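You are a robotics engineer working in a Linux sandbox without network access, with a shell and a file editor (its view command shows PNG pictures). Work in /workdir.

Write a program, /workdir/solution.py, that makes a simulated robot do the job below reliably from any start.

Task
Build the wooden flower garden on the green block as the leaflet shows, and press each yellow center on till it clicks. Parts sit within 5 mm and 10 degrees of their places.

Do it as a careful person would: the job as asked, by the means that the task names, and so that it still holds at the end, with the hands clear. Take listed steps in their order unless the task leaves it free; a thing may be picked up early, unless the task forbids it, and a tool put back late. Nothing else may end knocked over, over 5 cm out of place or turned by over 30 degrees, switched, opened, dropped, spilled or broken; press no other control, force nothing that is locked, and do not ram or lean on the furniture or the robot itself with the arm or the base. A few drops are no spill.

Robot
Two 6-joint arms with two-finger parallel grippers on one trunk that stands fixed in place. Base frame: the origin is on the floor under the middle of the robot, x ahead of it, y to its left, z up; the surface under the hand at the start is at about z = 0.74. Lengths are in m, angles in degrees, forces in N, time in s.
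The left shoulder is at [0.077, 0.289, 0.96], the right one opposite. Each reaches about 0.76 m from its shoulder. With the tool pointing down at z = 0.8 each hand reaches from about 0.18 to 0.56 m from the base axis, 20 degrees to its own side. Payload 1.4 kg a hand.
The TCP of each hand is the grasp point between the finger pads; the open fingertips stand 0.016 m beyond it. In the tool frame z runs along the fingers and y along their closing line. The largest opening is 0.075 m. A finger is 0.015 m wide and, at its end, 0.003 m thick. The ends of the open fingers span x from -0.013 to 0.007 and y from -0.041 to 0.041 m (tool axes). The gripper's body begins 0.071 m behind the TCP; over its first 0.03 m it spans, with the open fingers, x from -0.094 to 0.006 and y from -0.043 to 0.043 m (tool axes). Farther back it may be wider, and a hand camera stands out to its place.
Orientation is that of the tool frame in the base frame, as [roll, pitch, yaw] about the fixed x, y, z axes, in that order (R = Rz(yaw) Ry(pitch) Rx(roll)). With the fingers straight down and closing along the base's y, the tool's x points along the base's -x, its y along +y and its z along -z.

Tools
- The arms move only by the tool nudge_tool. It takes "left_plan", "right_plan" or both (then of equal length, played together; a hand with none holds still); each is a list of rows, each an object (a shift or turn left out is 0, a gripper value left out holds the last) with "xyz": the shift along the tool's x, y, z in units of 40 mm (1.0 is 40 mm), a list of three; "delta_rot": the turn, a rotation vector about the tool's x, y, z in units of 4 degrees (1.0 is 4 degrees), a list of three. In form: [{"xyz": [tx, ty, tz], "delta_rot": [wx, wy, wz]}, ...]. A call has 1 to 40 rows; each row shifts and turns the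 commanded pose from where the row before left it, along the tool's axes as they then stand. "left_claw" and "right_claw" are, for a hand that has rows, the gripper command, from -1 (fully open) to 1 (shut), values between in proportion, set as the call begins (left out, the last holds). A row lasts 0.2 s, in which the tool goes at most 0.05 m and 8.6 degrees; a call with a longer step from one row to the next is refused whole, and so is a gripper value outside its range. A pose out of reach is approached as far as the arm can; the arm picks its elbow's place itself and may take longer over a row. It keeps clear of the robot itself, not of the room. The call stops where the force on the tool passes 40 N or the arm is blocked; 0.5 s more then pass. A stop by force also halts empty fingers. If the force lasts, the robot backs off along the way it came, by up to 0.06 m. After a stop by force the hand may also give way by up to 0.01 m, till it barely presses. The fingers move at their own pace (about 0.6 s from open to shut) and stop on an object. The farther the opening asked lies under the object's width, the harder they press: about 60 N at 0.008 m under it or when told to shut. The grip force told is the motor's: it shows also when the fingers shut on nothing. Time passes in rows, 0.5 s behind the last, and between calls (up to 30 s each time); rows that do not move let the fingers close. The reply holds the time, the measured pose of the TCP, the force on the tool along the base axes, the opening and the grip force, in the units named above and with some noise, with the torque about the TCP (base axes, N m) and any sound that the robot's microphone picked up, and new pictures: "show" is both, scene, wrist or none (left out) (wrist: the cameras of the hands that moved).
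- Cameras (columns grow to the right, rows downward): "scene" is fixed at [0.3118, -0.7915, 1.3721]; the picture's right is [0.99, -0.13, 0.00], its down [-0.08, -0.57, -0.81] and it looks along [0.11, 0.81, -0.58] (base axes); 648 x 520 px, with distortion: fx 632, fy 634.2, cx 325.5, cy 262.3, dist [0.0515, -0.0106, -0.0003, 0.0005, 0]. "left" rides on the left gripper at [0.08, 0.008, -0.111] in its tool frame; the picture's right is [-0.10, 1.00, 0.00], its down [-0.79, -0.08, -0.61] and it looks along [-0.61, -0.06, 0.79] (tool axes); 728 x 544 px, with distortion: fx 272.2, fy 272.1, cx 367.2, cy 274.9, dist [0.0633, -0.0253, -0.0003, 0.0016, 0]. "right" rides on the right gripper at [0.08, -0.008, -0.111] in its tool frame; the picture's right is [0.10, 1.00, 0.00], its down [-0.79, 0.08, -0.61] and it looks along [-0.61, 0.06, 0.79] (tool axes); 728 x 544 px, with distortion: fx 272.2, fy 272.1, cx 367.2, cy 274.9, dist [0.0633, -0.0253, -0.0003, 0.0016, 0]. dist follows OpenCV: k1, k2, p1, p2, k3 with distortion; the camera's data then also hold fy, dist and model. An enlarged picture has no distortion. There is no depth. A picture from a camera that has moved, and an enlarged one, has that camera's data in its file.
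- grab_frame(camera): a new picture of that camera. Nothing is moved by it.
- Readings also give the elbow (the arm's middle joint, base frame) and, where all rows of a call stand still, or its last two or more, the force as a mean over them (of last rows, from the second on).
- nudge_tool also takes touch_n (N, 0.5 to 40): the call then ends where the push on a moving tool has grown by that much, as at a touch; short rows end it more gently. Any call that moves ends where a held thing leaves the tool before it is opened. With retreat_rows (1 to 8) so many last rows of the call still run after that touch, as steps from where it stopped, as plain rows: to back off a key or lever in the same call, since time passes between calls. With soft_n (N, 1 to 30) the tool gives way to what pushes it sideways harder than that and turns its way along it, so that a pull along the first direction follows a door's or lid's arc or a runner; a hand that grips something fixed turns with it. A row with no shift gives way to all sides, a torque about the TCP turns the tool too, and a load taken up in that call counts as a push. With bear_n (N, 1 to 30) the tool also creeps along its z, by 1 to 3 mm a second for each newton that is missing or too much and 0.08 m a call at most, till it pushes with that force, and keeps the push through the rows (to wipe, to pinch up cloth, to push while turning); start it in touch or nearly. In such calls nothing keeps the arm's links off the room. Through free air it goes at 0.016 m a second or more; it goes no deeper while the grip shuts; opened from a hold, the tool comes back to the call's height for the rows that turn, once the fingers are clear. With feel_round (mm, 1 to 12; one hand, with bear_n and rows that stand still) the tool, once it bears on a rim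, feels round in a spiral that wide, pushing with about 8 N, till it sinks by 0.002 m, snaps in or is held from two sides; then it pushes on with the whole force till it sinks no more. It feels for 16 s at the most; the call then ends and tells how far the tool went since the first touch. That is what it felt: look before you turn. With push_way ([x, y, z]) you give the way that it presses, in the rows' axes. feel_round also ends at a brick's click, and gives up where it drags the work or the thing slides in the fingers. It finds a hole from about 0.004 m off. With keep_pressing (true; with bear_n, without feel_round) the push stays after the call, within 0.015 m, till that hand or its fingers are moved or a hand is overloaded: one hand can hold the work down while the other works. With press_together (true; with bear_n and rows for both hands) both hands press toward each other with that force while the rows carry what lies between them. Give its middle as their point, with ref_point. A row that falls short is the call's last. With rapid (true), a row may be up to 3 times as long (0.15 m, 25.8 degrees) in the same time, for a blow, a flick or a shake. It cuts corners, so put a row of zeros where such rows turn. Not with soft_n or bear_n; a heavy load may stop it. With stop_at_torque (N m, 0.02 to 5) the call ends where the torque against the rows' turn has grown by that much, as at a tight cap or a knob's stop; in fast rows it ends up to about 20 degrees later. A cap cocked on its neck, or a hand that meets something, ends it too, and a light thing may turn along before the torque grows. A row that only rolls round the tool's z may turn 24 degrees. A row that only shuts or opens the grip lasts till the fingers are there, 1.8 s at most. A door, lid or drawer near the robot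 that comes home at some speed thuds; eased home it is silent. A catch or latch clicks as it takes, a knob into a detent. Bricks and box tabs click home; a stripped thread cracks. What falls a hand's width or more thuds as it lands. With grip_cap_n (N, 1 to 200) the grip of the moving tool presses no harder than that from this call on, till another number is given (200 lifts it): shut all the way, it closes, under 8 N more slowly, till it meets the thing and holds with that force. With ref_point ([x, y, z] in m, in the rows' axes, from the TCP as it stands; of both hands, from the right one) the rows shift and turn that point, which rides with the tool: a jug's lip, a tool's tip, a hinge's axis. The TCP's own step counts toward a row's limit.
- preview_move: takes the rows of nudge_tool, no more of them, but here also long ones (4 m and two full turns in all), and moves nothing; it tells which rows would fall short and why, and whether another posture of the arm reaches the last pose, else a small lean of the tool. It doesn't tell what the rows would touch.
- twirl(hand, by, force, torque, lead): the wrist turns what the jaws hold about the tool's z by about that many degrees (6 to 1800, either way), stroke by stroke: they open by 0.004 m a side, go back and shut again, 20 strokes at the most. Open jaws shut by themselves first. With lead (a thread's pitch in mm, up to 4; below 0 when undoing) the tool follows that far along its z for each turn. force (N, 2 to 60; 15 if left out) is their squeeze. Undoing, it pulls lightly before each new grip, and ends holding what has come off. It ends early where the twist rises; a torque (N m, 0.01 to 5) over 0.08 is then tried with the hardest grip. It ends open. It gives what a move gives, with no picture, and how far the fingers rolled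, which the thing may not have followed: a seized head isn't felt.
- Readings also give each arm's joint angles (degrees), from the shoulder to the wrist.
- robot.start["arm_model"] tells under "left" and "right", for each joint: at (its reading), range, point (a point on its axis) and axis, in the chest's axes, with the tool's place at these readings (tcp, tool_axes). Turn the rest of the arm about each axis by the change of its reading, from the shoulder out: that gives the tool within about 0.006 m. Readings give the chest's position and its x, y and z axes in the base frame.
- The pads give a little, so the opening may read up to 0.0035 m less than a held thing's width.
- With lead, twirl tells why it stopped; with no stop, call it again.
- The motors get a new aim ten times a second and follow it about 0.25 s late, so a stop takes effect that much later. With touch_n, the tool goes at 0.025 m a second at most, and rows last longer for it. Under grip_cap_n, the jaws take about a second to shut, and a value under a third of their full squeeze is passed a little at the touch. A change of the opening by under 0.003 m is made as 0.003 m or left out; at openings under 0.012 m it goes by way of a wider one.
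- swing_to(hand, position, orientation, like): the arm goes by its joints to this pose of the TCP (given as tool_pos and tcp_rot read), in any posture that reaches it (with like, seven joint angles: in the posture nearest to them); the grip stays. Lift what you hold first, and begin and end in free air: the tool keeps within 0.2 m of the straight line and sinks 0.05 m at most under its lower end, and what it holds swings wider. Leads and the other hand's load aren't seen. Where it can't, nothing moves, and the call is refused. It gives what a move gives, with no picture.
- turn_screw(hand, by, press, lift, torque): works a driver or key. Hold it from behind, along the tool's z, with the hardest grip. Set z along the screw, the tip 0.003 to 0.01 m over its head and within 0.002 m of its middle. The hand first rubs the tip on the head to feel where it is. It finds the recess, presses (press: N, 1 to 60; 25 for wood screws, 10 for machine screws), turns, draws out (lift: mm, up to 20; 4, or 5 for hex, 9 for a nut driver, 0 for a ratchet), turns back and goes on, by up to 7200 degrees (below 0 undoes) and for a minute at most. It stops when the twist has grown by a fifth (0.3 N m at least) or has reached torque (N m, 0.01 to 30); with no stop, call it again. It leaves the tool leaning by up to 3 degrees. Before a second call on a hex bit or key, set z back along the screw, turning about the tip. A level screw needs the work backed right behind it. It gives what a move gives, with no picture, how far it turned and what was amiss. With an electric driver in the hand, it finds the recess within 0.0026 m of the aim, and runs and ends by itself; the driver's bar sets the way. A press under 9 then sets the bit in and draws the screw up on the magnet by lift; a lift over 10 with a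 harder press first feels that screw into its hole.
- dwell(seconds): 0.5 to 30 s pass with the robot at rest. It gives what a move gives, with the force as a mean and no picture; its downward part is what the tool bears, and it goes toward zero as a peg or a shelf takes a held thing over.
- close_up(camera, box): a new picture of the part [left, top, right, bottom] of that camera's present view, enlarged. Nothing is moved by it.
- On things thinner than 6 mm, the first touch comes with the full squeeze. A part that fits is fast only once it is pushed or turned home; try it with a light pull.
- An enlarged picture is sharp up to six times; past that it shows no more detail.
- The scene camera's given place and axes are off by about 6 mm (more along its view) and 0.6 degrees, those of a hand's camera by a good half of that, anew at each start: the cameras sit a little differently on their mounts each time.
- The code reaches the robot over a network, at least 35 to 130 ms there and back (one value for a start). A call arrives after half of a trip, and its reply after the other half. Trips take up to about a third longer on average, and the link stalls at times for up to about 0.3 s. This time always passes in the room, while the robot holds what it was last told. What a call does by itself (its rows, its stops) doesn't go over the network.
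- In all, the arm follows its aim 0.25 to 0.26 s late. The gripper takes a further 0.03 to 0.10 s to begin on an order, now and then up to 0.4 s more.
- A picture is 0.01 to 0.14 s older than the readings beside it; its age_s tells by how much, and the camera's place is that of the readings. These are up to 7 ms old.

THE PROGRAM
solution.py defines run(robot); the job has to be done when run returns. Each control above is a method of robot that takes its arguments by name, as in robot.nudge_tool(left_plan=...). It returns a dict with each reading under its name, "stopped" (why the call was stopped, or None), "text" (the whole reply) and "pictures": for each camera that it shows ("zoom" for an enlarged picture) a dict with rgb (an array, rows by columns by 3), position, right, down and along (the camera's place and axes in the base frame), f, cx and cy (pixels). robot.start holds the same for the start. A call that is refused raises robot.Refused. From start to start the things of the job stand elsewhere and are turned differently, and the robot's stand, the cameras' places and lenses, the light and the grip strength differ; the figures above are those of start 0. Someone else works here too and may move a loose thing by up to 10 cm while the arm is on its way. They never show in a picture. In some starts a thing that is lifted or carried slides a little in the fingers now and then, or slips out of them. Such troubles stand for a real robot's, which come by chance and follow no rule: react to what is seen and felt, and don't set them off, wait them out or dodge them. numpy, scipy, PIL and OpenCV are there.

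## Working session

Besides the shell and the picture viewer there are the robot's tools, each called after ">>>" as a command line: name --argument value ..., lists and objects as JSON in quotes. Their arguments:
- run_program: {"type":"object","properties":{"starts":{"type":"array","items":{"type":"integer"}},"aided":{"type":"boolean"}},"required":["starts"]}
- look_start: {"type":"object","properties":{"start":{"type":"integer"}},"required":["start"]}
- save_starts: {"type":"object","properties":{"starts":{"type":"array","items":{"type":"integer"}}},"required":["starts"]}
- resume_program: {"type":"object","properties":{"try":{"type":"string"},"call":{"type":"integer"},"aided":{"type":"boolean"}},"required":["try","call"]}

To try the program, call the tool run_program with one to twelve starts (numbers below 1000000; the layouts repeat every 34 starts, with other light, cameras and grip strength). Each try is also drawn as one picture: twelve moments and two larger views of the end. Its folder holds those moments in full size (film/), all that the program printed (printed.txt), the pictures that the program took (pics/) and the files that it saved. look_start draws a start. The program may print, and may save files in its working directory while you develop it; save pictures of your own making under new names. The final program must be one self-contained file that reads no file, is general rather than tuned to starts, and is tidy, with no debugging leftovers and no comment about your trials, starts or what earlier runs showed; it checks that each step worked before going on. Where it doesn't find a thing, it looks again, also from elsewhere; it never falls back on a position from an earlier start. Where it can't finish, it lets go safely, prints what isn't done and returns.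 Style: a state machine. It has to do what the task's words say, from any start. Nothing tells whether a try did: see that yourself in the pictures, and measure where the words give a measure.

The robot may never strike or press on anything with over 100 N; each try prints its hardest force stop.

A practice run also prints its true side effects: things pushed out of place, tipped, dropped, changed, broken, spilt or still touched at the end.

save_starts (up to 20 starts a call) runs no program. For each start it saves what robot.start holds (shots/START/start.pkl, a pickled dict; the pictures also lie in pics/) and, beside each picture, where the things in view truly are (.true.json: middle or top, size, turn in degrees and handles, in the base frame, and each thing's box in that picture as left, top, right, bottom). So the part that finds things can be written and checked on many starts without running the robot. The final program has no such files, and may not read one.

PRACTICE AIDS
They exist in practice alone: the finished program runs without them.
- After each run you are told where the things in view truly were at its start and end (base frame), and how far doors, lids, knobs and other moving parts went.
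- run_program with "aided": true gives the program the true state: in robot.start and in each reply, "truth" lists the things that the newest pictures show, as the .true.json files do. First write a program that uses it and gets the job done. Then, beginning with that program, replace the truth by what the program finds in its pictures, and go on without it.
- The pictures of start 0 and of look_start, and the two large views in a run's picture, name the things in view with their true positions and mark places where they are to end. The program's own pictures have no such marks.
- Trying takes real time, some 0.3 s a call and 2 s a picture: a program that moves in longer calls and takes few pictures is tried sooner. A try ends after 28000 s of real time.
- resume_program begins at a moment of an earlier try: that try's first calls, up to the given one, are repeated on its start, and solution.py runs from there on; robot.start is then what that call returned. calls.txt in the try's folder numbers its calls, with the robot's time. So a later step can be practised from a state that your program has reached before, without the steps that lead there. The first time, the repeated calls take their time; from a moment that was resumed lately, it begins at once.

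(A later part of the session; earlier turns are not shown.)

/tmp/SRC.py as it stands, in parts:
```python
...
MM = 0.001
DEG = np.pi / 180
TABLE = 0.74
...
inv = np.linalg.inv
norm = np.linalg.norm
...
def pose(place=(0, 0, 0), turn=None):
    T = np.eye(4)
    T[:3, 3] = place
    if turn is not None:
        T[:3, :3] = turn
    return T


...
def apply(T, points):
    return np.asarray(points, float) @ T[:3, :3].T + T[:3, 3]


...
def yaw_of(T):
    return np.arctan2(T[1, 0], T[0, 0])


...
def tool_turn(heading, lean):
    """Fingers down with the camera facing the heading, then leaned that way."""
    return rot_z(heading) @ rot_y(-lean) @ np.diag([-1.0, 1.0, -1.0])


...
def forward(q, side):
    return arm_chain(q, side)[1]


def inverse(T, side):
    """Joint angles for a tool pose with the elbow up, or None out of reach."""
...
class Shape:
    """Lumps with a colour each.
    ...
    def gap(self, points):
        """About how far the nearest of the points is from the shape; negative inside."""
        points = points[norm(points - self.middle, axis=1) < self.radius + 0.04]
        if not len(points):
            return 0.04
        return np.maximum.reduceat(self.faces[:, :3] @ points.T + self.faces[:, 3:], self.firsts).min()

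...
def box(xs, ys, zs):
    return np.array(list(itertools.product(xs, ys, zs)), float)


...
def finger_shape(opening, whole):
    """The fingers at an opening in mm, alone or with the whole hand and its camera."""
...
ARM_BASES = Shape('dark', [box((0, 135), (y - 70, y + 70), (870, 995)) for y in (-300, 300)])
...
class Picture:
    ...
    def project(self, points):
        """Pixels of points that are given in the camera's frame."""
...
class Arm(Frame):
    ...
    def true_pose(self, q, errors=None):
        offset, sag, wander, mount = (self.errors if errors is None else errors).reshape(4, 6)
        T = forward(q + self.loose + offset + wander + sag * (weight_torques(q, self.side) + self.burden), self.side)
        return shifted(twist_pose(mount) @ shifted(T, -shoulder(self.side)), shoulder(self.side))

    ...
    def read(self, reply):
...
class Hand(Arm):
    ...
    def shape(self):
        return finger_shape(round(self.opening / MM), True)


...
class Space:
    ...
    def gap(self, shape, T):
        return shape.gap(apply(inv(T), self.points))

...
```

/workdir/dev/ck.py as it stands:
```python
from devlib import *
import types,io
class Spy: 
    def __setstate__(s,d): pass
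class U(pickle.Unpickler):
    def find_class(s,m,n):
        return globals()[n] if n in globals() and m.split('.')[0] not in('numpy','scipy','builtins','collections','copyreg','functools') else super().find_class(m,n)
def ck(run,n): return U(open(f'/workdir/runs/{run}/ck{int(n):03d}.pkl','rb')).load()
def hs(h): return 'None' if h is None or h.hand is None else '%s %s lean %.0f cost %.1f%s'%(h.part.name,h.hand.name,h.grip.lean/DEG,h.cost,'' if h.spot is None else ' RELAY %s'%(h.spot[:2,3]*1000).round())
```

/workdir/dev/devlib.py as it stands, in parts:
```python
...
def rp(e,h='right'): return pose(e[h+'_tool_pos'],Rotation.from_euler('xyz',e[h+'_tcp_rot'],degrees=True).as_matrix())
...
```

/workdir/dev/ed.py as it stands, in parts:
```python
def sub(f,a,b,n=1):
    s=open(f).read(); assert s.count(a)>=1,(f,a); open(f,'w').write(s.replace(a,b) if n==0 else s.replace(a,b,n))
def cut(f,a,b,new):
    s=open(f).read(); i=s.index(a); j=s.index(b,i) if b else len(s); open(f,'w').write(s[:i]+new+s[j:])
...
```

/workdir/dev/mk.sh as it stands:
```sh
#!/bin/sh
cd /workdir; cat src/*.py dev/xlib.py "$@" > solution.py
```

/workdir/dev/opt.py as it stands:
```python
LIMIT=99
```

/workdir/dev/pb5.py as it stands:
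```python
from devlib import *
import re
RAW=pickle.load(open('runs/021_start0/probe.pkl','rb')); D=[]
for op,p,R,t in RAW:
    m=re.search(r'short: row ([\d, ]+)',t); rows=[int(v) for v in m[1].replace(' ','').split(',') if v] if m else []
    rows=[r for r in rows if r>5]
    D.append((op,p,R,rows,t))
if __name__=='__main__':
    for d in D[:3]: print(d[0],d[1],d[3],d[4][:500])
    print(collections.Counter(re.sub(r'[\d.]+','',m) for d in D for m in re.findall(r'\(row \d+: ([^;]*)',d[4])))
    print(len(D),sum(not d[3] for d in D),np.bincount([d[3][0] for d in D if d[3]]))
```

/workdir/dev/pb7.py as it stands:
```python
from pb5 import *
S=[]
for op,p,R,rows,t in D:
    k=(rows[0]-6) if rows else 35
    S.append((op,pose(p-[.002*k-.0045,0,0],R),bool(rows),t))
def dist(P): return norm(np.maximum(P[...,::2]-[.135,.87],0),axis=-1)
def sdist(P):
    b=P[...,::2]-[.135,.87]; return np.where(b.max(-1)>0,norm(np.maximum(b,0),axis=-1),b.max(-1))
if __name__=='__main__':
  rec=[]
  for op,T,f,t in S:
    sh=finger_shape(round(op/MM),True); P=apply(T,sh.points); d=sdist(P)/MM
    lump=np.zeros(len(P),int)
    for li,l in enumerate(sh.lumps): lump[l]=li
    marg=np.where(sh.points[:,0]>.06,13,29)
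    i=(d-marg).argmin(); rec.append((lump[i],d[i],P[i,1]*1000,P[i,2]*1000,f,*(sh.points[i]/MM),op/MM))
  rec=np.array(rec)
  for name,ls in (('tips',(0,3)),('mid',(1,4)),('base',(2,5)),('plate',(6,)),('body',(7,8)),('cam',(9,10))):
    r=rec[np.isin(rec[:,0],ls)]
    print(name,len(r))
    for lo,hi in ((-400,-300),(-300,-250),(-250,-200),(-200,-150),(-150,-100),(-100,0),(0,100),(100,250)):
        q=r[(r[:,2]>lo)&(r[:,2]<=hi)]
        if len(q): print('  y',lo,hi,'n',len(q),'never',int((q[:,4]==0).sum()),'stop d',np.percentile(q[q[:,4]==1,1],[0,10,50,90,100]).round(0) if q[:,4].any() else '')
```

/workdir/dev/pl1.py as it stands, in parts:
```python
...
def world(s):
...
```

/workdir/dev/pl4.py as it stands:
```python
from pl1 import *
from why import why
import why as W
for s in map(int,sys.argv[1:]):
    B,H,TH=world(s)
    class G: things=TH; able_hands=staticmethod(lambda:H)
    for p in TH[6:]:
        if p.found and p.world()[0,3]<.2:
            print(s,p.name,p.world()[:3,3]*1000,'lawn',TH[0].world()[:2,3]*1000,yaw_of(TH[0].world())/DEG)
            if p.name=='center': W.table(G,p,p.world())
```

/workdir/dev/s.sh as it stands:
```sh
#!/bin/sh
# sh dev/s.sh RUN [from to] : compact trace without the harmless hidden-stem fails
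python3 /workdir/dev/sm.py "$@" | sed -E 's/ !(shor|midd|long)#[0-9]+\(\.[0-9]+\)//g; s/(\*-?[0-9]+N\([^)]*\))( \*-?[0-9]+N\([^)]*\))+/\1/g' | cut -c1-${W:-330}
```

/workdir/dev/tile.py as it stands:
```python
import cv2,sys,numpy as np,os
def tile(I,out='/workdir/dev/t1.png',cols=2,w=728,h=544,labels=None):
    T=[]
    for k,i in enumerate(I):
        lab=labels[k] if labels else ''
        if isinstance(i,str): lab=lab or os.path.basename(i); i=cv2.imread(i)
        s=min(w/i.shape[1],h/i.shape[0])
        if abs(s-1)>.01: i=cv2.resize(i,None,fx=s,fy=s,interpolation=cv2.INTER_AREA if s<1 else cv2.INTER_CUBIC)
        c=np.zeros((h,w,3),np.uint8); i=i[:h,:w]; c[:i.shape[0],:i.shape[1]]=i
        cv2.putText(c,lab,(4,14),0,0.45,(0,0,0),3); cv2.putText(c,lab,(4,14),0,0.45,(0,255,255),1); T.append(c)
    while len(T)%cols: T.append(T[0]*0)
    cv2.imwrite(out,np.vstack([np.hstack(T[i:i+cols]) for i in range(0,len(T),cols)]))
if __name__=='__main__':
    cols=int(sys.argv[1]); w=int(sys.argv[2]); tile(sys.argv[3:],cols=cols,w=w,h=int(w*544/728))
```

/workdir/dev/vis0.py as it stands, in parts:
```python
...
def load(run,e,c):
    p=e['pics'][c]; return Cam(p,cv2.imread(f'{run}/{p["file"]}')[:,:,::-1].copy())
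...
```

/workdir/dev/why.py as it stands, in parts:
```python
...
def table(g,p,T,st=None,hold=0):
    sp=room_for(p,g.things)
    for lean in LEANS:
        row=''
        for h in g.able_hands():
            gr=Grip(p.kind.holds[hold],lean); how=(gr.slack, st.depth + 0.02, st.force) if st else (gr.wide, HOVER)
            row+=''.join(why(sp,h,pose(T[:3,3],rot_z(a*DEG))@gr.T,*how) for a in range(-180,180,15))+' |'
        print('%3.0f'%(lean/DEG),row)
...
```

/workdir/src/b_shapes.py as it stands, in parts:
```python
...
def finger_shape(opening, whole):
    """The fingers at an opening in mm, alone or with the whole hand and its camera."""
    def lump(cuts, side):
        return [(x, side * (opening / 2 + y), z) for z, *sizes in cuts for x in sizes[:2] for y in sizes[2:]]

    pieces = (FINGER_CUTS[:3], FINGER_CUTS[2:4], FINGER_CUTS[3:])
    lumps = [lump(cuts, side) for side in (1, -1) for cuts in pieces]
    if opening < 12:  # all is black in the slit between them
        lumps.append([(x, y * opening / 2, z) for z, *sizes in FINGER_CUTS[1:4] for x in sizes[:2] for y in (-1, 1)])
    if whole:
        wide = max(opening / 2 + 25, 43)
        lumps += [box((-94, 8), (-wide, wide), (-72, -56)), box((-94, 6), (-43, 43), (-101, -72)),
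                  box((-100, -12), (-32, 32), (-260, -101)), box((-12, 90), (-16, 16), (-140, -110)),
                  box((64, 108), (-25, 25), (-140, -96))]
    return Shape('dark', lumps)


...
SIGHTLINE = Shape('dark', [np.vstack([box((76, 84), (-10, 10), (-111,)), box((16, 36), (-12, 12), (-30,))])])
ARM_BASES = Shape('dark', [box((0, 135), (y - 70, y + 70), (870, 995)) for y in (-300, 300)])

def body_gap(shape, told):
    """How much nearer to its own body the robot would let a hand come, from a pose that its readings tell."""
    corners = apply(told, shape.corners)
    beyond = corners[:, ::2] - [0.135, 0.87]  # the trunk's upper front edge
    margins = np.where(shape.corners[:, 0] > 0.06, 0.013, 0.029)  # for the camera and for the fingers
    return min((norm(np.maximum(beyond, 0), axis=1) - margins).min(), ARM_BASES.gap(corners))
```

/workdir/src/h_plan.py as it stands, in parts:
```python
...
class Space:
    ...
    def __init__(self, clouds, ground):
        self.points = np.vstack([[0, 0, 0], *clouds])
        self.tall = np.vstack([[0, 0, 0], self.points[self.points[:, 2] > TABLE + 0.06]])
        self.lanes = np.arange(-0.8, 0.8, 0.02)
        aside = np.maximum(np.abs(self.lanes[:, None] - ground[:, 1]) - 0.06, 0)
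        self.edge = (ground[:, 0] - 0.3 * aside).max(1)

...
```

```bash
cd /workdir && export OMP_NUM_THREADS=1 && cat > dev/pb8.py <<'E'
from pb7 import *
rec=[]
cam=np.array([80,-8,-111])*MM
for op,T,f,t in S:
    sh=finger_shape(round(op/MM),True); P=apply(T,sh.points); d=sdist(P)/MM
    rest=min(d[l].min() for l in sh.lumps[:-2])
    c=apply(T,cam); 
    if rest>34: rec.append((sdist(c)/MM,rest,f,*(c/MM),np.degrees(np.arctan2(-T[1,0],-T[0,0])),op/MM,t))
rec.sort(key=lambda r:r[0])
for r in rec[:110]: print('%.0f rest %.0f %s cam %.0f %.0f %.0f head %.0f op %.0f'%(r[0],r[1],'STOP' if r[2] else '-',*r[3:8]), re.sub(r'\s+',' ',r[8])[-70:] if r[2] else '')
print(len(rec))
E
python3 dev/pb8.py
```

```text
-4 rest 70 - cam 131 -279 860 head 1 op 15 
-4 rest 68 - cam 131 -177 862 head -4 op 30 
-2 rest 67 - cam 133 138 867 head -8 op 30 
-1 rest 64 - cam 134 -287 864 head -13 op 30 
-1 rest 35 - cam 134 -207 866 head -39 op 30 
-1 rest 53 - cam 134 -110 866 head -24 op 15 
-0 rest 65 - cam 135 13 870 head -10 op 15 
-0 rest 38 - cam 135 167 866 head -35 op 45 
-0 rest 65 - cam 135 -223 863 head 9 op 30 
1 rest 63 - cam 136 -78 859 head -15 op 15 
1 rest 64 - cam 136 -119 860 head -15 op 30 
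1 rest 49 - cam 136 -248 866 head -23 op 72 
1 rest 36 - cam 136 150 868 head -39 op 15 
1 rest 69 - cam 133 143 871 head -2 op 15 
1 rest 67 - cam 136 -102 859 head 9 op 15 
2 rest 67 - cam 134 -189 872 head 4 op 15 
2 rest 67 - cam 137 14 857 head -13 op 45 
3 rest 45 - cam 137 -157 872 head -31 op 30 
3 rest 63 - cam 138 -163 855 head -19 op 30 
4 rest 70 - cam 139 -320 855 head 9 op 72 
4 rest 67 - cam 139 -234 861 head 11 op 30 
4 rest 56 - cam 136 133 874 head -18 op 15 
4 rest 63 - cam 139 -278 870 head 14 op 30 
4 rest 53 - cam 139 -51 862 head 20 op 72 
4 rest 57 - cam 139 -175 852 head -25 op 30 
4 rest 63 - cam 139 -218 859 head 15 op 30 
6 rest 54 - cam 141 -187 863 head 23 op 30 
6 rest 58 - cam 136 -282 876 head -15 op 15 
6 rest 59 - cam 134 -292 876 head -8 op 72 
7 rest 63 - cam 142 -94 854 head 17 op 45 
7 rest 44 - cam 142 -324 861 head 27 op 72 
8 rest 65 - cam 143 -275 855 head 17 op 30 
8 rest 54 - cam 136 3 878 head -23 op 15 
8 rest 36 STOP cam 143 57 869 head -48 op 15 3 m and 0.0 degrees; another posture of the arm reaches the last pose)
8 rest 56 - cam 141 -77 876 head 18 op 15 
8 rest 44 - cam 135 115 878 head -31 op 15 
9 rest 59 - cam 134 138 879 head -1 op 15 
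9 rest 57 - cam 132 40 879 head 1 op 30 
9 rest 43 - cam 144 31 871 head 30 op 45 
9 rest 37 - cam 137 74 879 head -31 op 45 
9 rest 36 - cam 144 -72 864 head 37 op 45 
10 rest 39 - cam 144 11 875 head 27 op 72 
11 rest 34 - cam 146 -294 871 head 39 op 15 
11 rest 51 - cam 134 -1 881 head -5 op 72 
11 rest 35 - cam 146 -316 869 head 39 op 15 
11 rest 52 - cam 141 52 879 head 18 op 45 
12 rest 37 - cam 146 -68 873 head 41 op 45 
12 rest 51 - cam 138 -234 882 head -13 op 45 
12 rest 50 - cam 137 -277 882 head -17 op 30 
12 rest 48 - cam 142 -157 880 head 29 op 30 
13 rest 50 - cam 134 -37 883 head -2 op 30 
13 rest 52 - cam 148 -301 854 head 30 op 15 
13 rest 48 - cam 137 -233 883 head -25 op 30 
15 rest 58 - cam 134 -14 885 head 2 op 45 
15 rest 45 - cam 139 -74 884 head 32 op 30 
16 rest 45 - cam 141 97 884 head 12 op 45 
16 rest 40 - cam 136 128 886 head -8 op 72 
16 rest 35 - cam 151 -195 846 head 43 op 45 
16 rest 44 - cam 137 74 886 head -10 op 15 
16 rest 41 - cam 134 -274 886 head 2 op 30 
17 rest 37 - cam 139 105 887 head 10 op 72 
17 rest 39 - cam 146 -33 883 head 30 op 15 
17 rest 39 - cam 134 87 887 head -0 op 45 
17 rest 35 - cam 152 -161 834 head 43 op 15 
17 rest 40 - cam 142 -315 886 head 19 op 30 
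18 rest 38 - cam 139 52 887 head 10 op 30 
18 rest 58 - cam 131 -34 888 head -19 op 45 
19 rest 38 - cam 146 46 885 head 28 op 30 
19 rest 60 - cam 134 103 889 head -13 op 45 
20 rest 34 - cam 143 -132 888 head 41 op 15 
22 rest 35 - cam 143 -272 890 head 30 op 72 
22 rest 50 - cam 131 -82 892 head -22 op 72 
24 rest 55 - cam 134 -22 894 head 6 op 30 
26 rest 43 - cam 136 -20 896 head 39 op 72 
26 rest 70 - cam 129 26 896 head -2 op 15 
26 rest 44 - cam 141 -45 896 head 31 op 45 
27 rest 49 - cam 142 4 896 head 30 op 15 
28 rest 38 - cam 131 -305 898 head 5 op 72 
29 rest 53 - cam 139 -252 898 head 24 op 15 
29 rest 63 - cam 131 -129 899 head -12 op 15 
30 rest 35 - cam 143 -168 899 head 35 op 15 
31 rest 76 STOP cam 166 -10 865 head -25 op 72 ith the tool turned by [-5.0, 14.0, -1.0] degrees about the base axes)
32 rest 60 - cam 130 154 902 head -14 op 15 
32 rest 59 - cam 135 3 902 head 16 op 30 
33 rest 72 STOP cam 168 -72 865 head -29 op 72 ith the tool turned by [-4.0, 14.0, -1.0] degrees about the base axes)
33 rest 55 - cam 137 54 903 head 21 op 15 
33 rest 77 STOP cam 168 33 865 head -33 op 30 ith the tool turned by [-3.0, 15.0, -1.0] degrees about the base axes)
34 rest 56 - cam 128 -20 904 head -11 op 72 
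34 rest 52 - cam 130 -226 904 head 9 op 45 
35 rest 64 - cam 127 -144 905 head 2 op 72 
35 rest 54 - cam 128 118 905 head -17 op 30 
35 rest 57 - cam 131 53 905 head 12 op 45 
36 rest 60 - cam 127 131 906 head -7 op 15 
38 rest 88 STOP cam 173 168 863 head -28 op 15 ith the tool turned by [-4.0, 14.0, -1.0] degrees about the base axes)
38 rest 58 - cam 126 -124 908 head -13 op 30 
38 rest 96 STOP cam 173 16 864 head 13 op 72 ith the tool turned by [-13.0, 8.0, -1.0] degrees about the base axes)
39 rest 53 - cam 126 -151 909 head -15 op 30 
40 rest 73 STOP cam 175 37 865 head 33 op 45 ith the tool turned by [-15.0, 3.0, -1.0] degrees about the base axes)
41 rest 56 - cam 123 -188 911 head 4 op 15 
41 rest 84 STOP cam 176 -176 861 head -32 op 45 ith the tool turned by [-3.0, 15.0, -1.0] degrees about the base axes)
41 rest 55 - cam 122 -13 911 head 4 op 30 
42 rest 116 STOP cam 177 45 860 head -1 op 72 th the tool turned by [-10.0, 11.0, -1.0] degrees about the base axes)
43 rest 56 STOP cam 178 65 863 head 46 op 45 ith the tool turned by [-11.0, 10.0, 0.0] degrees about the base axes)
43 rest 90 STOP cam 178 108 858 head -30 op 45 ith the tool turned by [-4.0, 14.0, -2.0] degrees about the base axes)
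44 rest 68 STOP cam 179 -142 858 head -48 op 15 with the tool turned by [1.0, 15.0, -2.0] degrees about the base axes)
44 rest 92 STOP cam 179 -207 858 head -29 op 15 ith the tool turned by [-4.0, 14.0, -2.0] degrees about the base axes)
44 rest 47 STOP cam 179 -53 858 head 54 op 15 with the tool turned by [-12.0, 9.0, 0.0] degrees about the base axes)
44 rest 95 STOP cam 179 -135 857 head -27 op 15 ith the tool turned by [-5.0, 14.0, -2.0] degrees about the base axes)
44 rest 43 - cam 117 153 914 head -12 op 15 
44 rest 64 STOP cam 179 49 863 head 43 op 15 ith the tool turned by [-14.0, 1.0, -5.0] degrees about the base axes)
152
```

```bash
cd /workdir && export OMP_NUM_THREADS=1 && rm -f dev/t1.png && cat > dev/ov.py <<'E'
from devlib import *
out=[]
for s in (0,9):
    st=pickle.load(open(f'shots/{s}/start.pkl','rb'))
    P=Picture(st['pictures']['scene']); back=inv(P.told)
    im=cv2.resize(np.uint8(P.rgb[:,:,::-1]),None,fx=4,fy=4,interpolation=cv2.INTER_CUBIC); raw=im.copy()
    cam=np.array([(x,y,z) for x,z in ((63,-124),(97,-98),(77,-142),(111,-116)) for y in(-22,22)])*MM
    for h in('right','left'):
        T=rp(st,h)
        px=(P.project(apply(back@T,cam))+.5)*4
        cv2.polylines(im,[cv2.convexHull(np.int32(px))],True,(0,255,255),1)
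        sh=finger_shape(75,True)
        for l in sh.lumps[-5:]:
            px=(P.project(apply(back@T,sh.points[l]))+.5)*4
            cv2.polylines(im,[cv2.convexHull(np.int32(px))],True,(255,0,255),1)
    e=np.array([[.135,y,.87] for y in np.linspace(-.3,.3,20)]); px=(P.project(apply(back,e))+.5)*4
    cv2.polylines(im,[np.int32(px)],False,(0,0,255),1)
    c=np.int32((P.project(apply(back,[[.2,-.1,.98]]))[0])*4)
    out+= [raw[c[1]-450:c[1]+450,c[0]-500:c[0]+400],im[c[1]-450:c[1]+450,c[0]-500:c[0]+400]]
    break
cv2.imwrite('dev/t1.png',np.hstack(out))
E
python3 dev/ov.py
```

```text
(no output)
```

View /workdir/dev/t1.png

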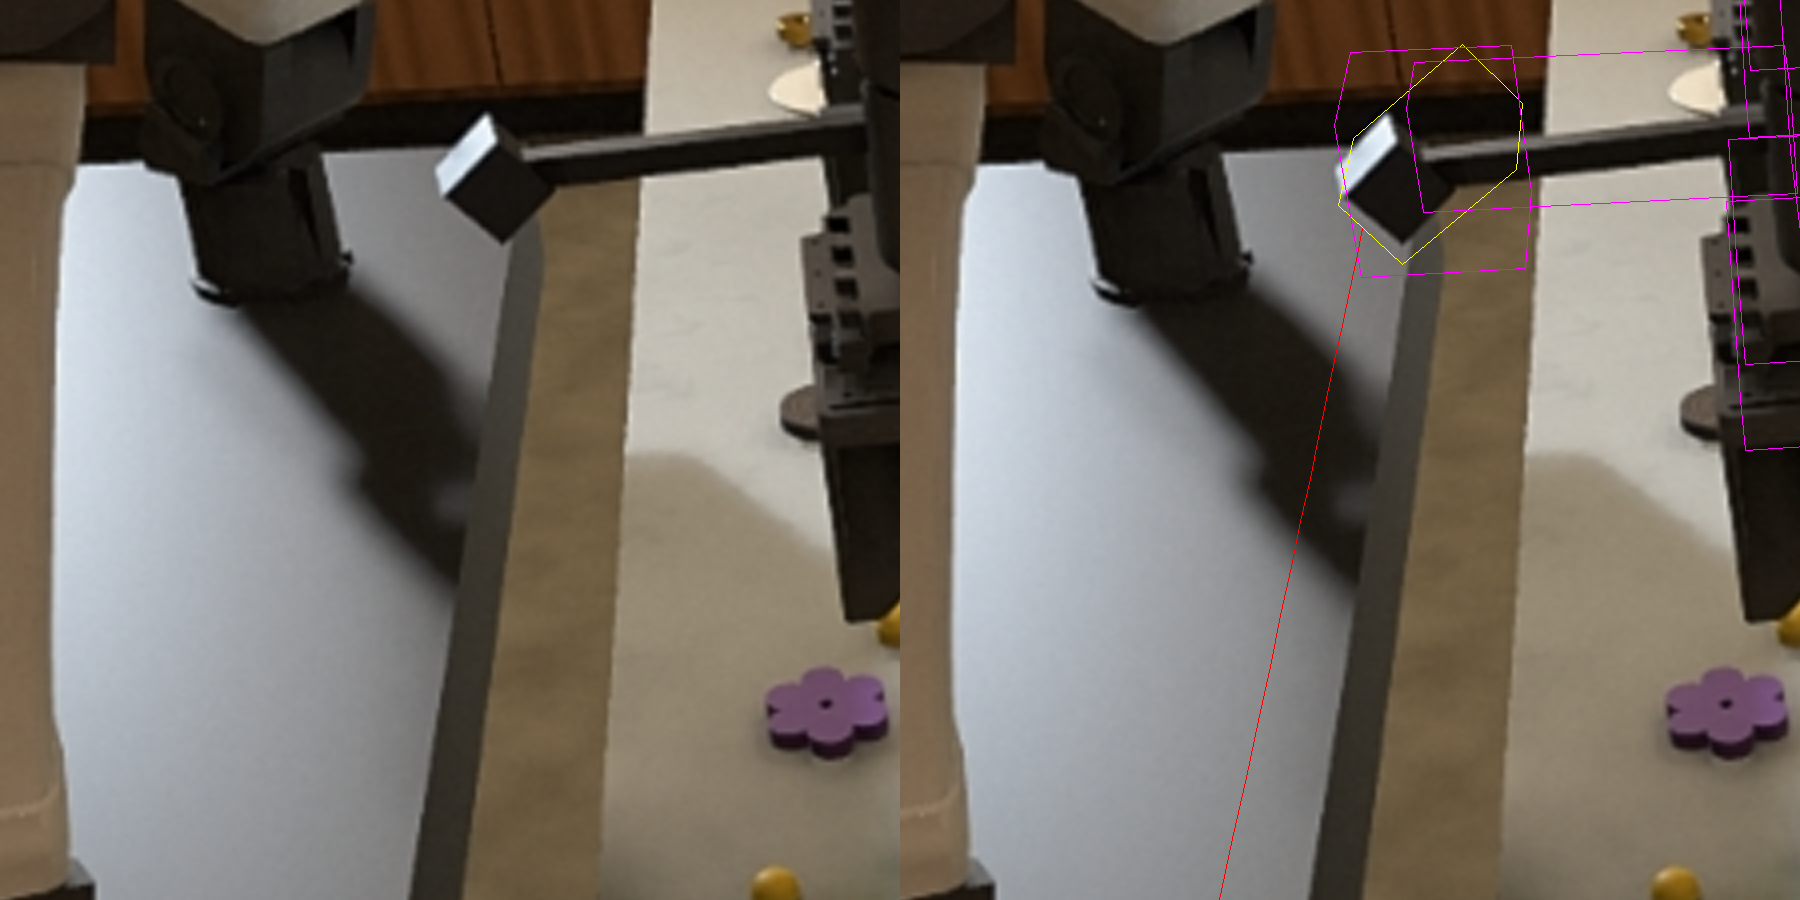

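```bash
cd /workdir && export OMP_NUM_THREADS=1 && rm -f dev/t1.png && cat > dev/ov2.py <<'E'
from devlib import *
st=pickle.load(open(f'shots/0/start.pkl','rb'))
P=Picture(st['pictures']['scene']); back=inv(P.told)
im=cv2.resize(np.uint8(P.rgb[:,:,::-1]),None,fx=2,fy=2,interpolation=cv2.INTER_CUBIC)
for x,z,c in ((.135,.87,(0,0,255)),(.155,.87,(0,255,255)),(.135,.74,(255,0,0)),(.15,.84,(0,255,0))):
    e=np.array([[x,y,z] for y in np.linspace(-.36,.36,20)]); px=(P.project(apply(back,e))+.5)*2
    cv2.polylines(im,[np.int32(px)],False,c,1)
for y in(-.3,.3):
  for z in (.84,.87,.9,.96):
    cv2.circle(im,tuple(np.int32((P.project(apply(back,[[.06,y,z]]))[0]+.5)*2).tolist()),3,(255,0,255),-1)
cv2.imwrite('dev/t1.png',im[:, :800])
E
python3 dev/ov2.py
```

```text
(no output)
```

View /workdir/dev/t1.png

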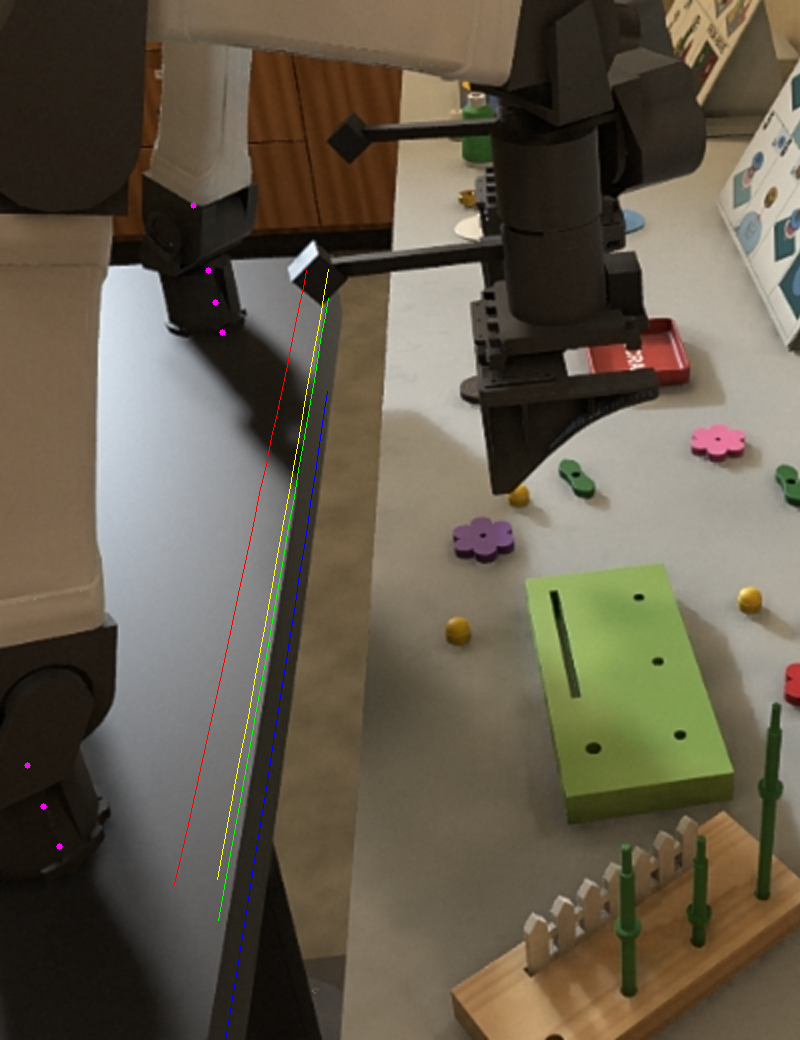

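```bash
cd /workdir && export OMP_NUM_THREADS=1 && cat > dev/pb9.py <<'E'
from pb7 import *
PTS={}
def pts(op):
    if op not in PTS:
        sh=finger_shape(op,True); out=[]
        for h in sh.hulls[:-3]:
            for s in h.simplices:
                for a,b in((0,1),(1,2),(0,2)): out.append(np.linspace(h.points[s[a]],h.points[s[b]],12))
        PTS[op]=np.unique(np.vstack(out).round(4),axis=0)
    return PTS[op]
W=[apply(T,pts(round(op/MM)))[:,::2] for op,T,f,t in S if f and 'tool turned' not in t]
print(len(W))
for X in (.135,.15):
  for Z in (.82,.83,.84,.85,.86,.87,.89,.92):
    d=np.array([norm(np.maximum(w-[X,Z],0),axis=1).min() for w in W])/MM
    m=max(np.arange(5,40,.5),key=lambda m:(abs(d-m)<2).sum())
    print(X,Z,'mode',m,'n',(abs(d-m)<2).sum(),'above',(d>m+3).sum(),np.percentile(d,[90,97,100]).round())
E
python3 dev/pb9.py
```

```text
472
0.135 0.82 mode 28.5 n 177 above 180 [ 42.00  45.00  50.00]
0.135 0.83 mode 28.0 n 187 above 164 [ 38.00  39.00  45.00]
0.135 0.84 mode 28.5 n 222 above 107 [ 34.00  35.00  42.00]
0.135 0.85 mode 28.5 n 281 above 12 [ 31.00  31.00  39.00]
0.135 0.86 mode 28.0 n 278 above 5 [ 30.00  31.00  37.00]
0.135 0.87 mode 28.0 n 249 above 4 [ 30.00  31.00  37.00]
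0.135 0.89 mode 28.5 n 240 above 1 [ 30.00  31.00  37.00]
0.135 0.92 mode 28.5 n 239 above 1 [ 30.00  31.00  37.00]
0.15 0.82 mode 13.0 n 170 above 195 [ 29.00  33.00  41.00]
0.15 0.83 mode 13.5 n 188 above 164 [ 24.00  27.00  32.00]
0.15 0.84 mode 13.5 n 212 above 125 [ 20.00  22.00  28.00]
0.15 0.85 mode 13.5 n 266 above 32 [ 16.00  17.00  25.00]
0.15 0.86 mode 13.0 n 292 above 5 [ 15.00  16.00  22.00]
0.15 0.87 mode 13.0 n 249 above 4 [ 15.00  16.00  22.00]
0.15 0.89 mode 13.5 n 240 above 1 [ 15.00  16.00  22.00]
0.15 0.92 mode 13.5 n 239 above 1 [ 15.00  16.00  22.00]
```

```bash
cd /workdir && export OMP_NUM_THREADS=1 && cat dev/ed.py && python3 - <<'E'
from dev.ed import *
sub(B,"""                  box((-100, -12), (-32, 32), (-260, -101)), box((-12, 90), (-16, 16), (-140, -110)),
                  box((64, 108), (-25, 25), (-140, -96))]
""","""                  box((-100, -12), (-32, 32), (-260, -101)), box((-12, 85), (-16, 16), (-132, -114)),
                  [(x, y, z) for x, z in ((70, -119), (90, -103), (83, -136), (103, -120)) for y in (-25, 25)]]
""")
cut(B,"ARM_BASES = Shape","@@END@@" if False else "    return min((norm(np.maximum(beyond, 0), axis=1) - margins).min(), ARM_BASES.gap(corners))\n","") if False else None
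s=open(B).read(); i=s.index("ARM_BASES = Shape")
s=s[:i]+'''ARM_BASES = Shape('dark', [box((0, 135), (y - 70, y + 70), (860, 995)) for y in (-300, 300)])
TRUNK = np.vstack([box(range(78, 151, 12), range(-240, 241, 12), (860,)),
                   box((150,), range(-240, 241, 12), (824, 836, 848))]) * MM


def body_gap(shape, told):
    """How much nearer to its own body the robot would let a hand come, from a pose that its readings tell."""
    corners = apply(told, shape.corners)
    beyond = corners[shape.corners[:, 0] < 0.02, ::2] - TRUNK.max(0)[::2]  # it does not mind the camera
    return min(norm(np.maximum(beyond, 0), axis=1).min() - 0.014, ARM_BASES.gap(corners))
'''
open(B,'w').write(s)
sub(H,"self.points = np.vstack([[0, 0, 0], *clouds])\n        self.tall = np.vstack([[0, 0, 0], self.points[self.points[:, 2] > TABLE + 0.06]])","self.points = np.vstack([TRUNK, *clouds])\n        self.tall = self.points[self.points[:, 2] > TABLE + 0.06]")
E
DX=10 python3 dev/pl4.py 4 11 30; DX=10 python3 dev/pl1.py 4 11 30 25
```

```text
def sub(f,a,b,n=1):
    s=open(f).read(); assert s.count(a)>=1,(f,a); open(f,'w').write(s.replace(a,b) if n==0 else s.replace(a,b,n))
def cut(f,a,b,new):
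    s=open(f).read(); i=s.index(a); j=s.index(b,i) if b else len(s); open(f,'w').write(s[:i]+new+s[j:])
A,B,C,D,E,F,G,H,I,J=['/workdir/src/'+n+'.py' for n in 'a_geometry b_shapes c_vision d_belief e_arm f_things g_sight h_plan i_crew j_machine'.split()]
4 center [189.00  -4.00 740.00] lawn [ 320.00 -136.00] -90.0
-34  . . . . . . . . g g g g g g b . . . . g . . . . | . . . . . g . . . . g g g g b b b . . . . . . . |
-26  . . . . . . . . g g g g g g b b b b g g g . . . | . . . . g g g b g g g g g g b b b . . . . . . . |
-17  . . . . . . . . b b b 5 2 5 b b b g g g g g . . | . . . g g g g b b b b 5 2 5 b b b . . . . . . . |
 -8  g . . . . . . . . b b11 811 b b b g g g g g g g | g g g g g g g g b b b11 811 b b . . . . . . . . |
  0  g . . . . . . . . g g b11 b b b g g g g g g g g | g g g g g g g g g g g b11 b b b . . . . . . . . |
  8  g . . . . . . . . g g g g g g g g g g g g g g g | g g g g g g g g g g g g g g g g . . . . . . . . |
 15  g . . . . . . . . g g g g g g g g g g g g g g g | g g g g g g g g g g g g g g g g . . . . . . . . |
 22  . . . . . . . . . . g g g g g g g g g g g g g g | . g g g g g g g g g g g g g g . . . . . . . . . |
 29  . . . . . . . . . . g g g g g g g g g g g g g g | . g g g g g g g g g g g g g g . . . . . . . . . |
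 35  . . . . . . . . . . g g g g g g g g g g g g g g | . g g g g g g g g g g g g g g . . . . . . . . . |
 41  . . . . . . . . . . . . . g g g . . . g g g g . | . . g g g g g . . g g g . . . . . . . . . . . . |
11 center [ 198.00 -215.00  740.00] lawn [ 303.00 -120.00] -87.0
-34  . . . . . . . . b g g g g g g g g g a g g g . . | . . . . . . . . . . . . . . g g . . . . . . . . |
-26  . . . . . . . . b g g g g g g g g g a g g . . . | . . . . . . . . . . . . . . g g . . . . . . . . |
-17  . . . . . . . . . b 7 6 b b 6 b b b b g . . . . | . . . . . . . . . . . . . . 6 b . . . . . . . . |
 -8  . . . . . . . . . . 8 7 b b b b b b b . . . . . | . . . . . . . . . . . . . . b b . . . . . . . . |
  0  . . . . . . . . . . . . . b b b . . . . . . . . | g . . . . . . . . . . . . . b . . . . . . . . g |
  8  . . . . . . . . . . . . . . . . . . . . . . . . | . . . . . . . . . . . . . . . . . . . . . . . . |
 15  . . . . . . . . . . . . . . . . . . . . . . . . | . . . g g g b g g g g g . . . . . . . . . . . . |
 22  . . . . . . . . . . . . . . . . . . . . . . . . | . . g g g g b g g g g g g . . . . . . . . . . . |
 29  . . . . . . . . . . . . . . . . . . . . . . . . | . . g g g g b g g g g g g . . . . . . . . . . . |
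 35  . . . . . . . . . . . . . . . . . . . . . . . . | . . g g g g b g g g g . . . . . . . . . . . . . |
 41  . . . . . . . . . . . . . . . . . . . . . . . . | . . b g g g b g g g . . . . . . . . . . . . . . |
30 center [ 185.00   46.00  740.00] lawn [307.00 -77.00] -95.0
-34  . . . . . . . . . g g g g g . . . . . . . . . . | . . . . . g g g g g g g g g g b b . . . . . . . |
-26  . . . . . . . . . g g g g g b . . . . g . . . . | . . . . g g g g g g g g g g b b b . . . . . . . |
-17  . . . . . . . . . b b b 4 b b b b g g g g . . . | . . . g g g g g b b b b 4 b b b b . . . . . . . |
 -8  . g . . . . . . . b b b10 b b b g g g g g g g . | g g g g g g g g g b b b10 b b b g . . . . . . . |
  0  g . . . . . . . . g g g11 b g g g g g g g g g g | g g g g g g g g g g g g10 b g g . . . . . . . . |
  8  g . . . . . . . . g g g g g g g g g g g g g g g | g g g g g g g g g g g g g g g g . . . . . . . . |
 15  g . . . . . . . . . g g g g g g g g g g g g g g | . g g g g g g g g g g g g g g g . . . . . . . . |
 22  g . . . . . . . . . g g g g g g g g g g g g g g | . g g g g g g g g g g g g g g . . . . . . . . . |
 29  . . . . . . . . . . g g g g g g g g g g g g g g | . g g g g g g . . g g g g g g . . . . . . . . . |
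 35  . . . . . . . . . . . g g g g g g g g g g g g g | . . g g g g . . . . . g g g g . . . . . . . . . |
 41  . . . . . . . . . . . . . . g g g g g g g g g g | . . g g g . . . . . . g . . . . . . . . . . . . |
4 24s [ceL:8]
11 16s ceR-17:10
30 25s [ceL:10]
25 17s feR0:1003 leR8:1001
```

```bash
cd /workdir && export OMP_NUM_THREADS=1 && cat > dev/pb10.py <<'E'
from pb7 import *
def edges(pts):
    h=ConvexHull(pts); return np.vstack([np.linspace(h.points[s[a]],h.points[s[b]],12) for s in h.simplices for a,b in((0,1),(1,2),(0,2))])
def model(op,kind):
    sh=finger_shape(op,False); L=[h.points for h in sh.hulls]
    wide=max(op/2+25,43)
    if kind==0: L+=[box((-94,8),(-wide,wide),(-72,-56))*MM,box((-94, 6), (-43, 43), (-101, -72))*MM]
    if kind==1: L+=[box((-94,8),(-op/2-25,op/2+25),(-72,-56))*MM,box((-94, 6), (-43, 43), (-101, -71))*MM]
    if kind==2: L+=[box((-94, 6), (-43, 43), (-101, -71))*MM]
    if kind==3: L+=[box((-94,8),(-op/2-25,op/2+25),(-72,-56))*MM,box((-94, 6), (-43, 43), (-85, -71))*MM,box((-80, -10), (-32, 32), (-120, -71))*MM]
    return np.unique(np.vstack([edges(l) for l in L]).round(4),axis=0)
for kind in range(4):
  for o in (15,30,45,72):
    P=model(o,kind)
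    d=np.array([norm(np.maximum(apply(T,P)[:,::2]-[.15,.86],0),axis=1).min() for op,T,f,t in S if f and 'tool turned' not in t and abs(op/MM-o)<3])/MM
    print(kind,o,len(d),'hist',np.histogram(d,[-1,4,8,10,12,14,16,18,20,24,50])[0])
E
python3 dev/pb10.py
```

```text
0 15 96 hist [ 10  36  12  15  16   6   0   0   1   0]
0 30 116 hist [  3  10   9  44  32  18   0   0   0   0]
0 45 134 hist [  4   6   8  20  56  37   3   0   0   0]
0 72 126 hist [  8   4   4  16  53  40   0   0   1   0]
1 15 96 hist [  1  22  19  20  25   8   0   0   1   0]
1 30 116 hist [  3  10   6  20  48  29   0   0   0   0]
1 45 134 hist [  4   6   8  20  56  37   3   0   0   0]
1 72 126 hist [  8   4   4  16  53  40   0   0   1   0]
2 15 96 hist [  1  22  19  20  23   9   1   0   1   0]
2 30 116 hist [  3  10   6  20  46  28   3   0   0   0]
2 45 134 hist [  4   6   8  18  43  45  10   0   0   0]
2 72 126 hist [  8   4   3  13  38  44  14   1   0   1]
3 15 96 hist [  1  20  16  24  26   8   0   0   1   0]
3 30 116 hist [  0   7  10  18  52  28   1   0   0   0]
3 45 134 hist [  4   3   9  18  59  38   3   0   0   0]
3 72 126 hist [  8   4   4  16  53  40   0   0   1   0]
```

```bash
cd /workdir && export OMP_NUM_THREADS=1 && cat >> dev/pb10.py <<'E'
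print()
for o in (15,30):
 for w in (43,40,37,34,31):
  for x1 in (6,):
    sh=finger_shape(o,False); L=[h.points for h in sh.hulls]+[box((-94,8),(-o/2-25,o/2+25),(-72,-56))*MM,box((-94, x1), (-w, w), (-101, -71))*MM]
    P=np.unique(np.vstack([edges(l) for l in L]).round(4),axis=0)
    d=np.array([norm(np.maximum(apply(T,P)[:,::2]-[.15,.86],0),axis=1).min() for op,T,f,t in S if f and 'tool turned' not in t and abs(op/MM-o)<3])/MM
    print(o,w,len(d),'hist',np.histogram(d,[-1,4,8,10,12,14,16,18,20,24,50])[0])
E
python3 dev/pb10.py | tail -10
```

```text
15 43 96 hist [  1  22  19  20  25   8   0   0   1   0]
15 40 96 hist [  1   6  15  25  31  13   4   0   0   1]
15 37 96 hist [  1   2   8  14  43  14   5   7   1   1]
15 34 96 hist [  1   1   7  10  34  20   8   5   9   1]
15 31 96 hist [  1   1   5  12  33  16   9   5   9   5]
30 43 116 hist [  3  10   6  20  48  29   0   0   0   0]
30 40 116 hist [  0   9   3  18  37  43   5   1   0   0]
30 37 116 hist [  0   5   4  14  44  42   6   1   0   0]
30 34 116 hist [  0   3   2  14  46  44   6   1   0   0]
30 31 116 hist [  0   3   1  12  45  48   6   1   0   0]
```

```bash
cd /workdir && export OMP_NUM_THREADS=1 && python3 - <<'E'
from dev.ed import *
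sub(B,"""        wide = max(opening / 2 + 25, 43)
        lumps += [box((-94, 8), (-wide, wide), (-72, -56)), box((-94, 6), (-43, 43), (-101, -72)),""","""        wide = opening / 2 + 25
        lumps += [box((-94, 8), (-wide, wide), (-72, -56)), box((-94, 6), (-41, 41), (-101, -71)),""")
E
DX=10 python3 dev/pl1.py 25; cat > dev/pl5.py <<'E'
from pl1 import *
import why as W
B,H,TH=world(25)
class G: things=TH; able_hands=staticmethod(lambda:H)
for p in TH[6:]:
    if p.found: print(p.name,p.world()[:2,3]*1000,yaw_of(p.world())/DEG)
p=next(p for p in TH if p.name=='leaf' and p.world()[0,3]<.2)
for k in range(2): W.table(G,p,p.world(),hold=k); print()
E
DX=10 python3 dev/pl5.py
```

```text
25 19s feR8:7 leR8:1001
pink blossom [ 269.00   75.00] 166.0
purple blossom [ 389.00   50.00] 158.0
red blossom [ 415.00 -372.00] 179.0
toadstool [ 428.00 -466.00] 176.0
leaf [ 186.00  162.00] 101.0
leaf [ 405.00 -145.00] 126.0
leaf [ 445.00 -273.00] -179.0
center [ 475.00 -125.00] -121.99999999999999
center [382.00 -44.00] 79.0
center [487.00 -34.00] 121.99999999999999
-34  . . . b b b . . . . . . . . . . . . . . . . . . | g g g b b b 4 b b b g . . . . . . . . . . . g g |
-26  . . . b b b . . . . . . . . . . . . . . . . . . | g g g b b b 4 b b b . . . . . . . . . . . g g g |
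-17  . . . g b b 5 . . . . . . . . . . . . . . . . . | g g g g b b 4 b b g . . . . . . . . . . . g g g |
 -8  . . . g b b10 b . . . . . . . . . . . . . . . . | g g g g b b10 b b . . . . . . . . . . . . g g g |
  0  . . . . g g11 g g g g g g g g g g g g g . . . . | g g g g g g12 g . . . . . . . . . . . . . . g g |
  8  . . . . g g g g g g g g g g g g g g g . . . . . | . . . . . . . . . . . . . . . . . . . . . . . . |
 15  . . . . g g g g g g g g g g g g g g g . . . . . | . . . . . . . . . . . . . . . . . . . . . . . . |
 22  . . . . g g g g g g g g g g g g g g g . . . . . | . . . . . . . . . . . . . . . . . . . . g . . . |
 29  . . . . g g g g g g g g g g g g g g g . . . . . | . . . . . . . . . g . . . . . . . . . . . . . . |
 35  . . . . . . . . g g g g g g g g g g . . . . . . | . . . . . . . . . . . . . . . . . . . . . g . . |
 41  . . . . . . . . . g g g g g g g g g . . . . . . | . . . . . . . . g . . . . . . . . . . . . . . . |

-34  . . . . . . . . . 7 6 5 . . . . . . . . . . . . | . . . . g g g b b 5 5 4 1 1 2 6 b . . . . . . . |
-26  . . . . . . . . . 6 2 2 . . . . . . . . . . . . | . . . . g g g b b 5 2 1 1 1 2 6 . . . . . . . . |
-17  . . . . . . . . . 8 2 1 3 . . . . . . . . . . . | . . . g g g g g b b 1 1 1 1 3 b . . . . . . . . |
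 -8  . . . . . . . . . b 3 2 2 . . . . . . . . . . . | . . . g g g g g b b 3 2 2 3 5 . . . . . . . . . |
  0  . . . . . . . . . g g g g g g . . . . . g g . . | . . . . g g g g b g g g g g g . . . . . . . . . |
  8  g . . . . . . . . . g g g g g g g g g g g g g g | . . . . . g g g g g g g g . . . . . . . . . . . |
 15  g . . . . . . . . . g g g g g g g g g g g g g g | . . . . . . . . . . . . . . . . . . . . . . . . |
 22  g . . . . . . . . . g g g g g g g g g g g g g g | . . . . . . . . . . . . . . . . . . . . . . . . |
 29  g . . . . . . . . . g g g g g g g g g g g g g g | . . g . . . . . . . . . . . . . . . . . . . . . |
 35  g . . . . . . . . . . g g g g g g g g g g g g g | . . . . . . . . . . . . . . . g . . . . . . . . |
 41  . . . . . . . . . . . . . . . g g g g g g g g g | . . . g . . . . . . . . . . . . . . . . . . . . |
```

```bash
cd /workdir && export OMP_NUM_THREADS=1 && cat > dev/dx.py <<'E'
from ck import *
for run in sorted(glob.glob('runs/01[89]*')+glob.glob('runs/020*')):
    c=sorted(glob.glob(run+'/ck*.pkl'))
    if not c: continue
    try: g=ck(run[5:],c[-1][-7:-4])
    except Exception as e: print(run,e); continue
    out=''
    for h in g.hands.values():
        q=inverse(pose([.19,-.1*h.side,.76],tool_turn(0,-17*DEG)),h.side); out+=str(((h.true_pose(q)-forward(q,h.side))[:3,3]*1000).round())
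    print(run,out)
E
python3 dev/dx.py
```

```text
runs/018_start0 [ 8.00  5.00 -3.00][ 8.00 -6.00 -2.00]
runs/018_start2 [ 3.00  4.00  0.00][ 13.00  21.00   3.00]
runs/018_start5 [11.00 15.00 -6.00][ 3.00  8.00 -4.00]
runs/018_start9 [-0.00  3.00 -1.00][-5.00  2.00 -5.00]
runs/019_start1 [ 1.00 -3.00  1.00][-0.00  4.00 -3.00]
runs/019_start10 [ -9.00 -11.00   4.00][-10.00   8.00  -0.00]
runs/019_start11 [ 0.00  1.00  0.00][ 6.00  1.00 -4.00]
runs/019_start3 [ 3.00  2.00 -1.00][ 1.00  7.00  2.00]
runs/019_start4 [11.00 -5.00 -5.00][ 15.00   3.00   1.00]
runs/019_start6 [ 3.00  2.00 -2.00][-5.00  1.00 -3.00]
runs/019_start7 [-0.00 -4.00  2.00][-4.00 -4.00 -5.00]
runs/019_start8 [-4.00 -9.00  1.00][-9.00 -4.00 -1.00]
runs/020_start1 [ 2.00 -4.00  0.00][ 3.00  0.00 -5.00]
runs/020_start10 [-11.00 -11.00   3.00][-12.00   9.00   0.00]
runs/020_start3 [ 1.00  1.00 -2.00][-2.00  6.00  2.00]
runs/020_start7 [ 0.00 -6.00  1.00][ 0.00 -7.00 -6.00]
```

```bash
cd /workdir && export OMP_NUM_THREADS=1 && sh dev/mk.sh dev/trace.py dev/opt.py && time python3 dev/mock.py 4 2>&1 | tail -20 && sh dev/s.sh mock4 | tail -40
```

```text
Traceback (most recent call last):
  File "/workdir/dev/mock.py", line 72, in <module>
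    m=Mock(n,hook); t0=time.time(); runpy.run_path('/workdir/solution.py')['run'](m)
  File "/workdir/dev/mock.py", line 16, in __init__
    x=[x for x in TR if x['name']==TN.get(nm,nm)][0]; TR.remove(x); s.th.append([nm,pose([*x['centre'][:2],x['foot_top_z'][nm in('lawn','holder')]],rot_z(x['yaw']*DEG))])
      ~~~~~~~~~~~~~~~~~~~~~~~~~~~~~~~~~~~~~~~~~~~^^^
IndexError: list index out of range
real	0m0.396s
user	0m0.334s
sys	0m0.056s
Traceback (most recent call last):
  File "/workdir/dev/sm.py", line 5, in <module>
    for l in open(f'/workdir/runs/{run}/trace.txt'):
             ~~~~^^^^^^^^^^^^^^^^^^^^^^^^^^^^^^^^^^
FileNotFoundError: [Errno 2] No such file or directory: '/workdir/runs/mock4/trace.txt'
```

```bash
cd /workdir && export OMP_NUM_THREADS=1 && time python3 dev/mock.py 2 2>&1 | tail -20 && W=160 sh dev/s.sh mock2 | tail -24
```

```text
not done: center None
not done: center None
not done: center None
calls 305 sim 577 real 114
[('lon', 1, 27, -18), ('mid', 76, 27, -18), ('sho', -74, 26, -18), ('fen', -35, -34, -17), ('pin', -76, 29, 67), ('pur', 1, 27, 132), ('red', 75, 28, 97), ('toa', 76, -31, -18), ('lea', -75, 28, 25), ('lea', 76, 27, 55), ('lea', 1, 28, 90), ('cen', -90, 43, 49), ('cen', -93, 38, 48), ('cen', -95, 52, -25)]

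@10 fence R 8 x17 c2.3: S@20 !fenc#21(.47) (0.0,0.0 t0)>-1 {-0/-0}
@31 toadstool R 8 x-1 c0.9: S@38 (0.2,0.0 t0)>0 {0/-0}
@49 long stem R 15 x-3 c0.3: S@58 (-1.3,1.1 t0)>-0 {0/0}
@71 middling stem R 8 x-1 c0.6: S@80 (-1.3,0.8 t0)>0 {1/0}
@93 short stem R 0 x0 c0.5: S@102 (-0.6,1.8 t0)>1 {2/1}
@115 leaf R 15 c2.6: S@122 (0.0,0.2 t1)>-0 {1/0 -0/-0}
@137 leaf L 15 c2.0: S@145 (-0.1,0.3 t1)>0 {1/-0 0/-0}
@160 leaf R 29 c2.4: S@168 (0.0,0.0 t0)>-0 {1/-0 0/-0}
@183 pink blossom R 8 c1.5: S@190 (-0.1,0.0 t1)>-0 {1/0 -0/0 0/-0}
@201 red blossom R 8 c1.5: S@208 (0.2,-0.1 t0)>-0 {0/0 0/1 -0/-1}
@219 purple blossom L 22 c1.7: S@227 (-0.7,-0.1 t0)>-0 {0/-0 0/-0 0/-0}
@240 center R 8 x-1 c1.7: S@248 (0.1,0.0 t1)>3 *0N(-14,15) !cent#268(.00) {1/0 -0/0 -0/-0 ?} I@268 !cent#270(.00) {1/0 -0/0 -0/-0}
@270 center R 15 x-3 c2.4: S@277 (0.0,-0.0 t1)>3 *0N(-20,24) !cent#299(.00) {1/1 -0/-0 0/-0 ?} I@299 !cent#301(.00) {1/0 0/0 -0/-0 ?} I@301 !cent#303(.00) {1/0 
@303 center R 29 x-5 c4.3: S@310 (0.1,0.1 t1)>3 *0N(-17,9) !cent#328(.00) {1/-0 0/-0 -0/-0 ?} I@328 !cent#330(.00) {1/0 0/0 -0/-0} <SEARCH @330> <SEARCH @346> <
real	1m54.618s
user	1m54.378s
sys	0m0.450s
```

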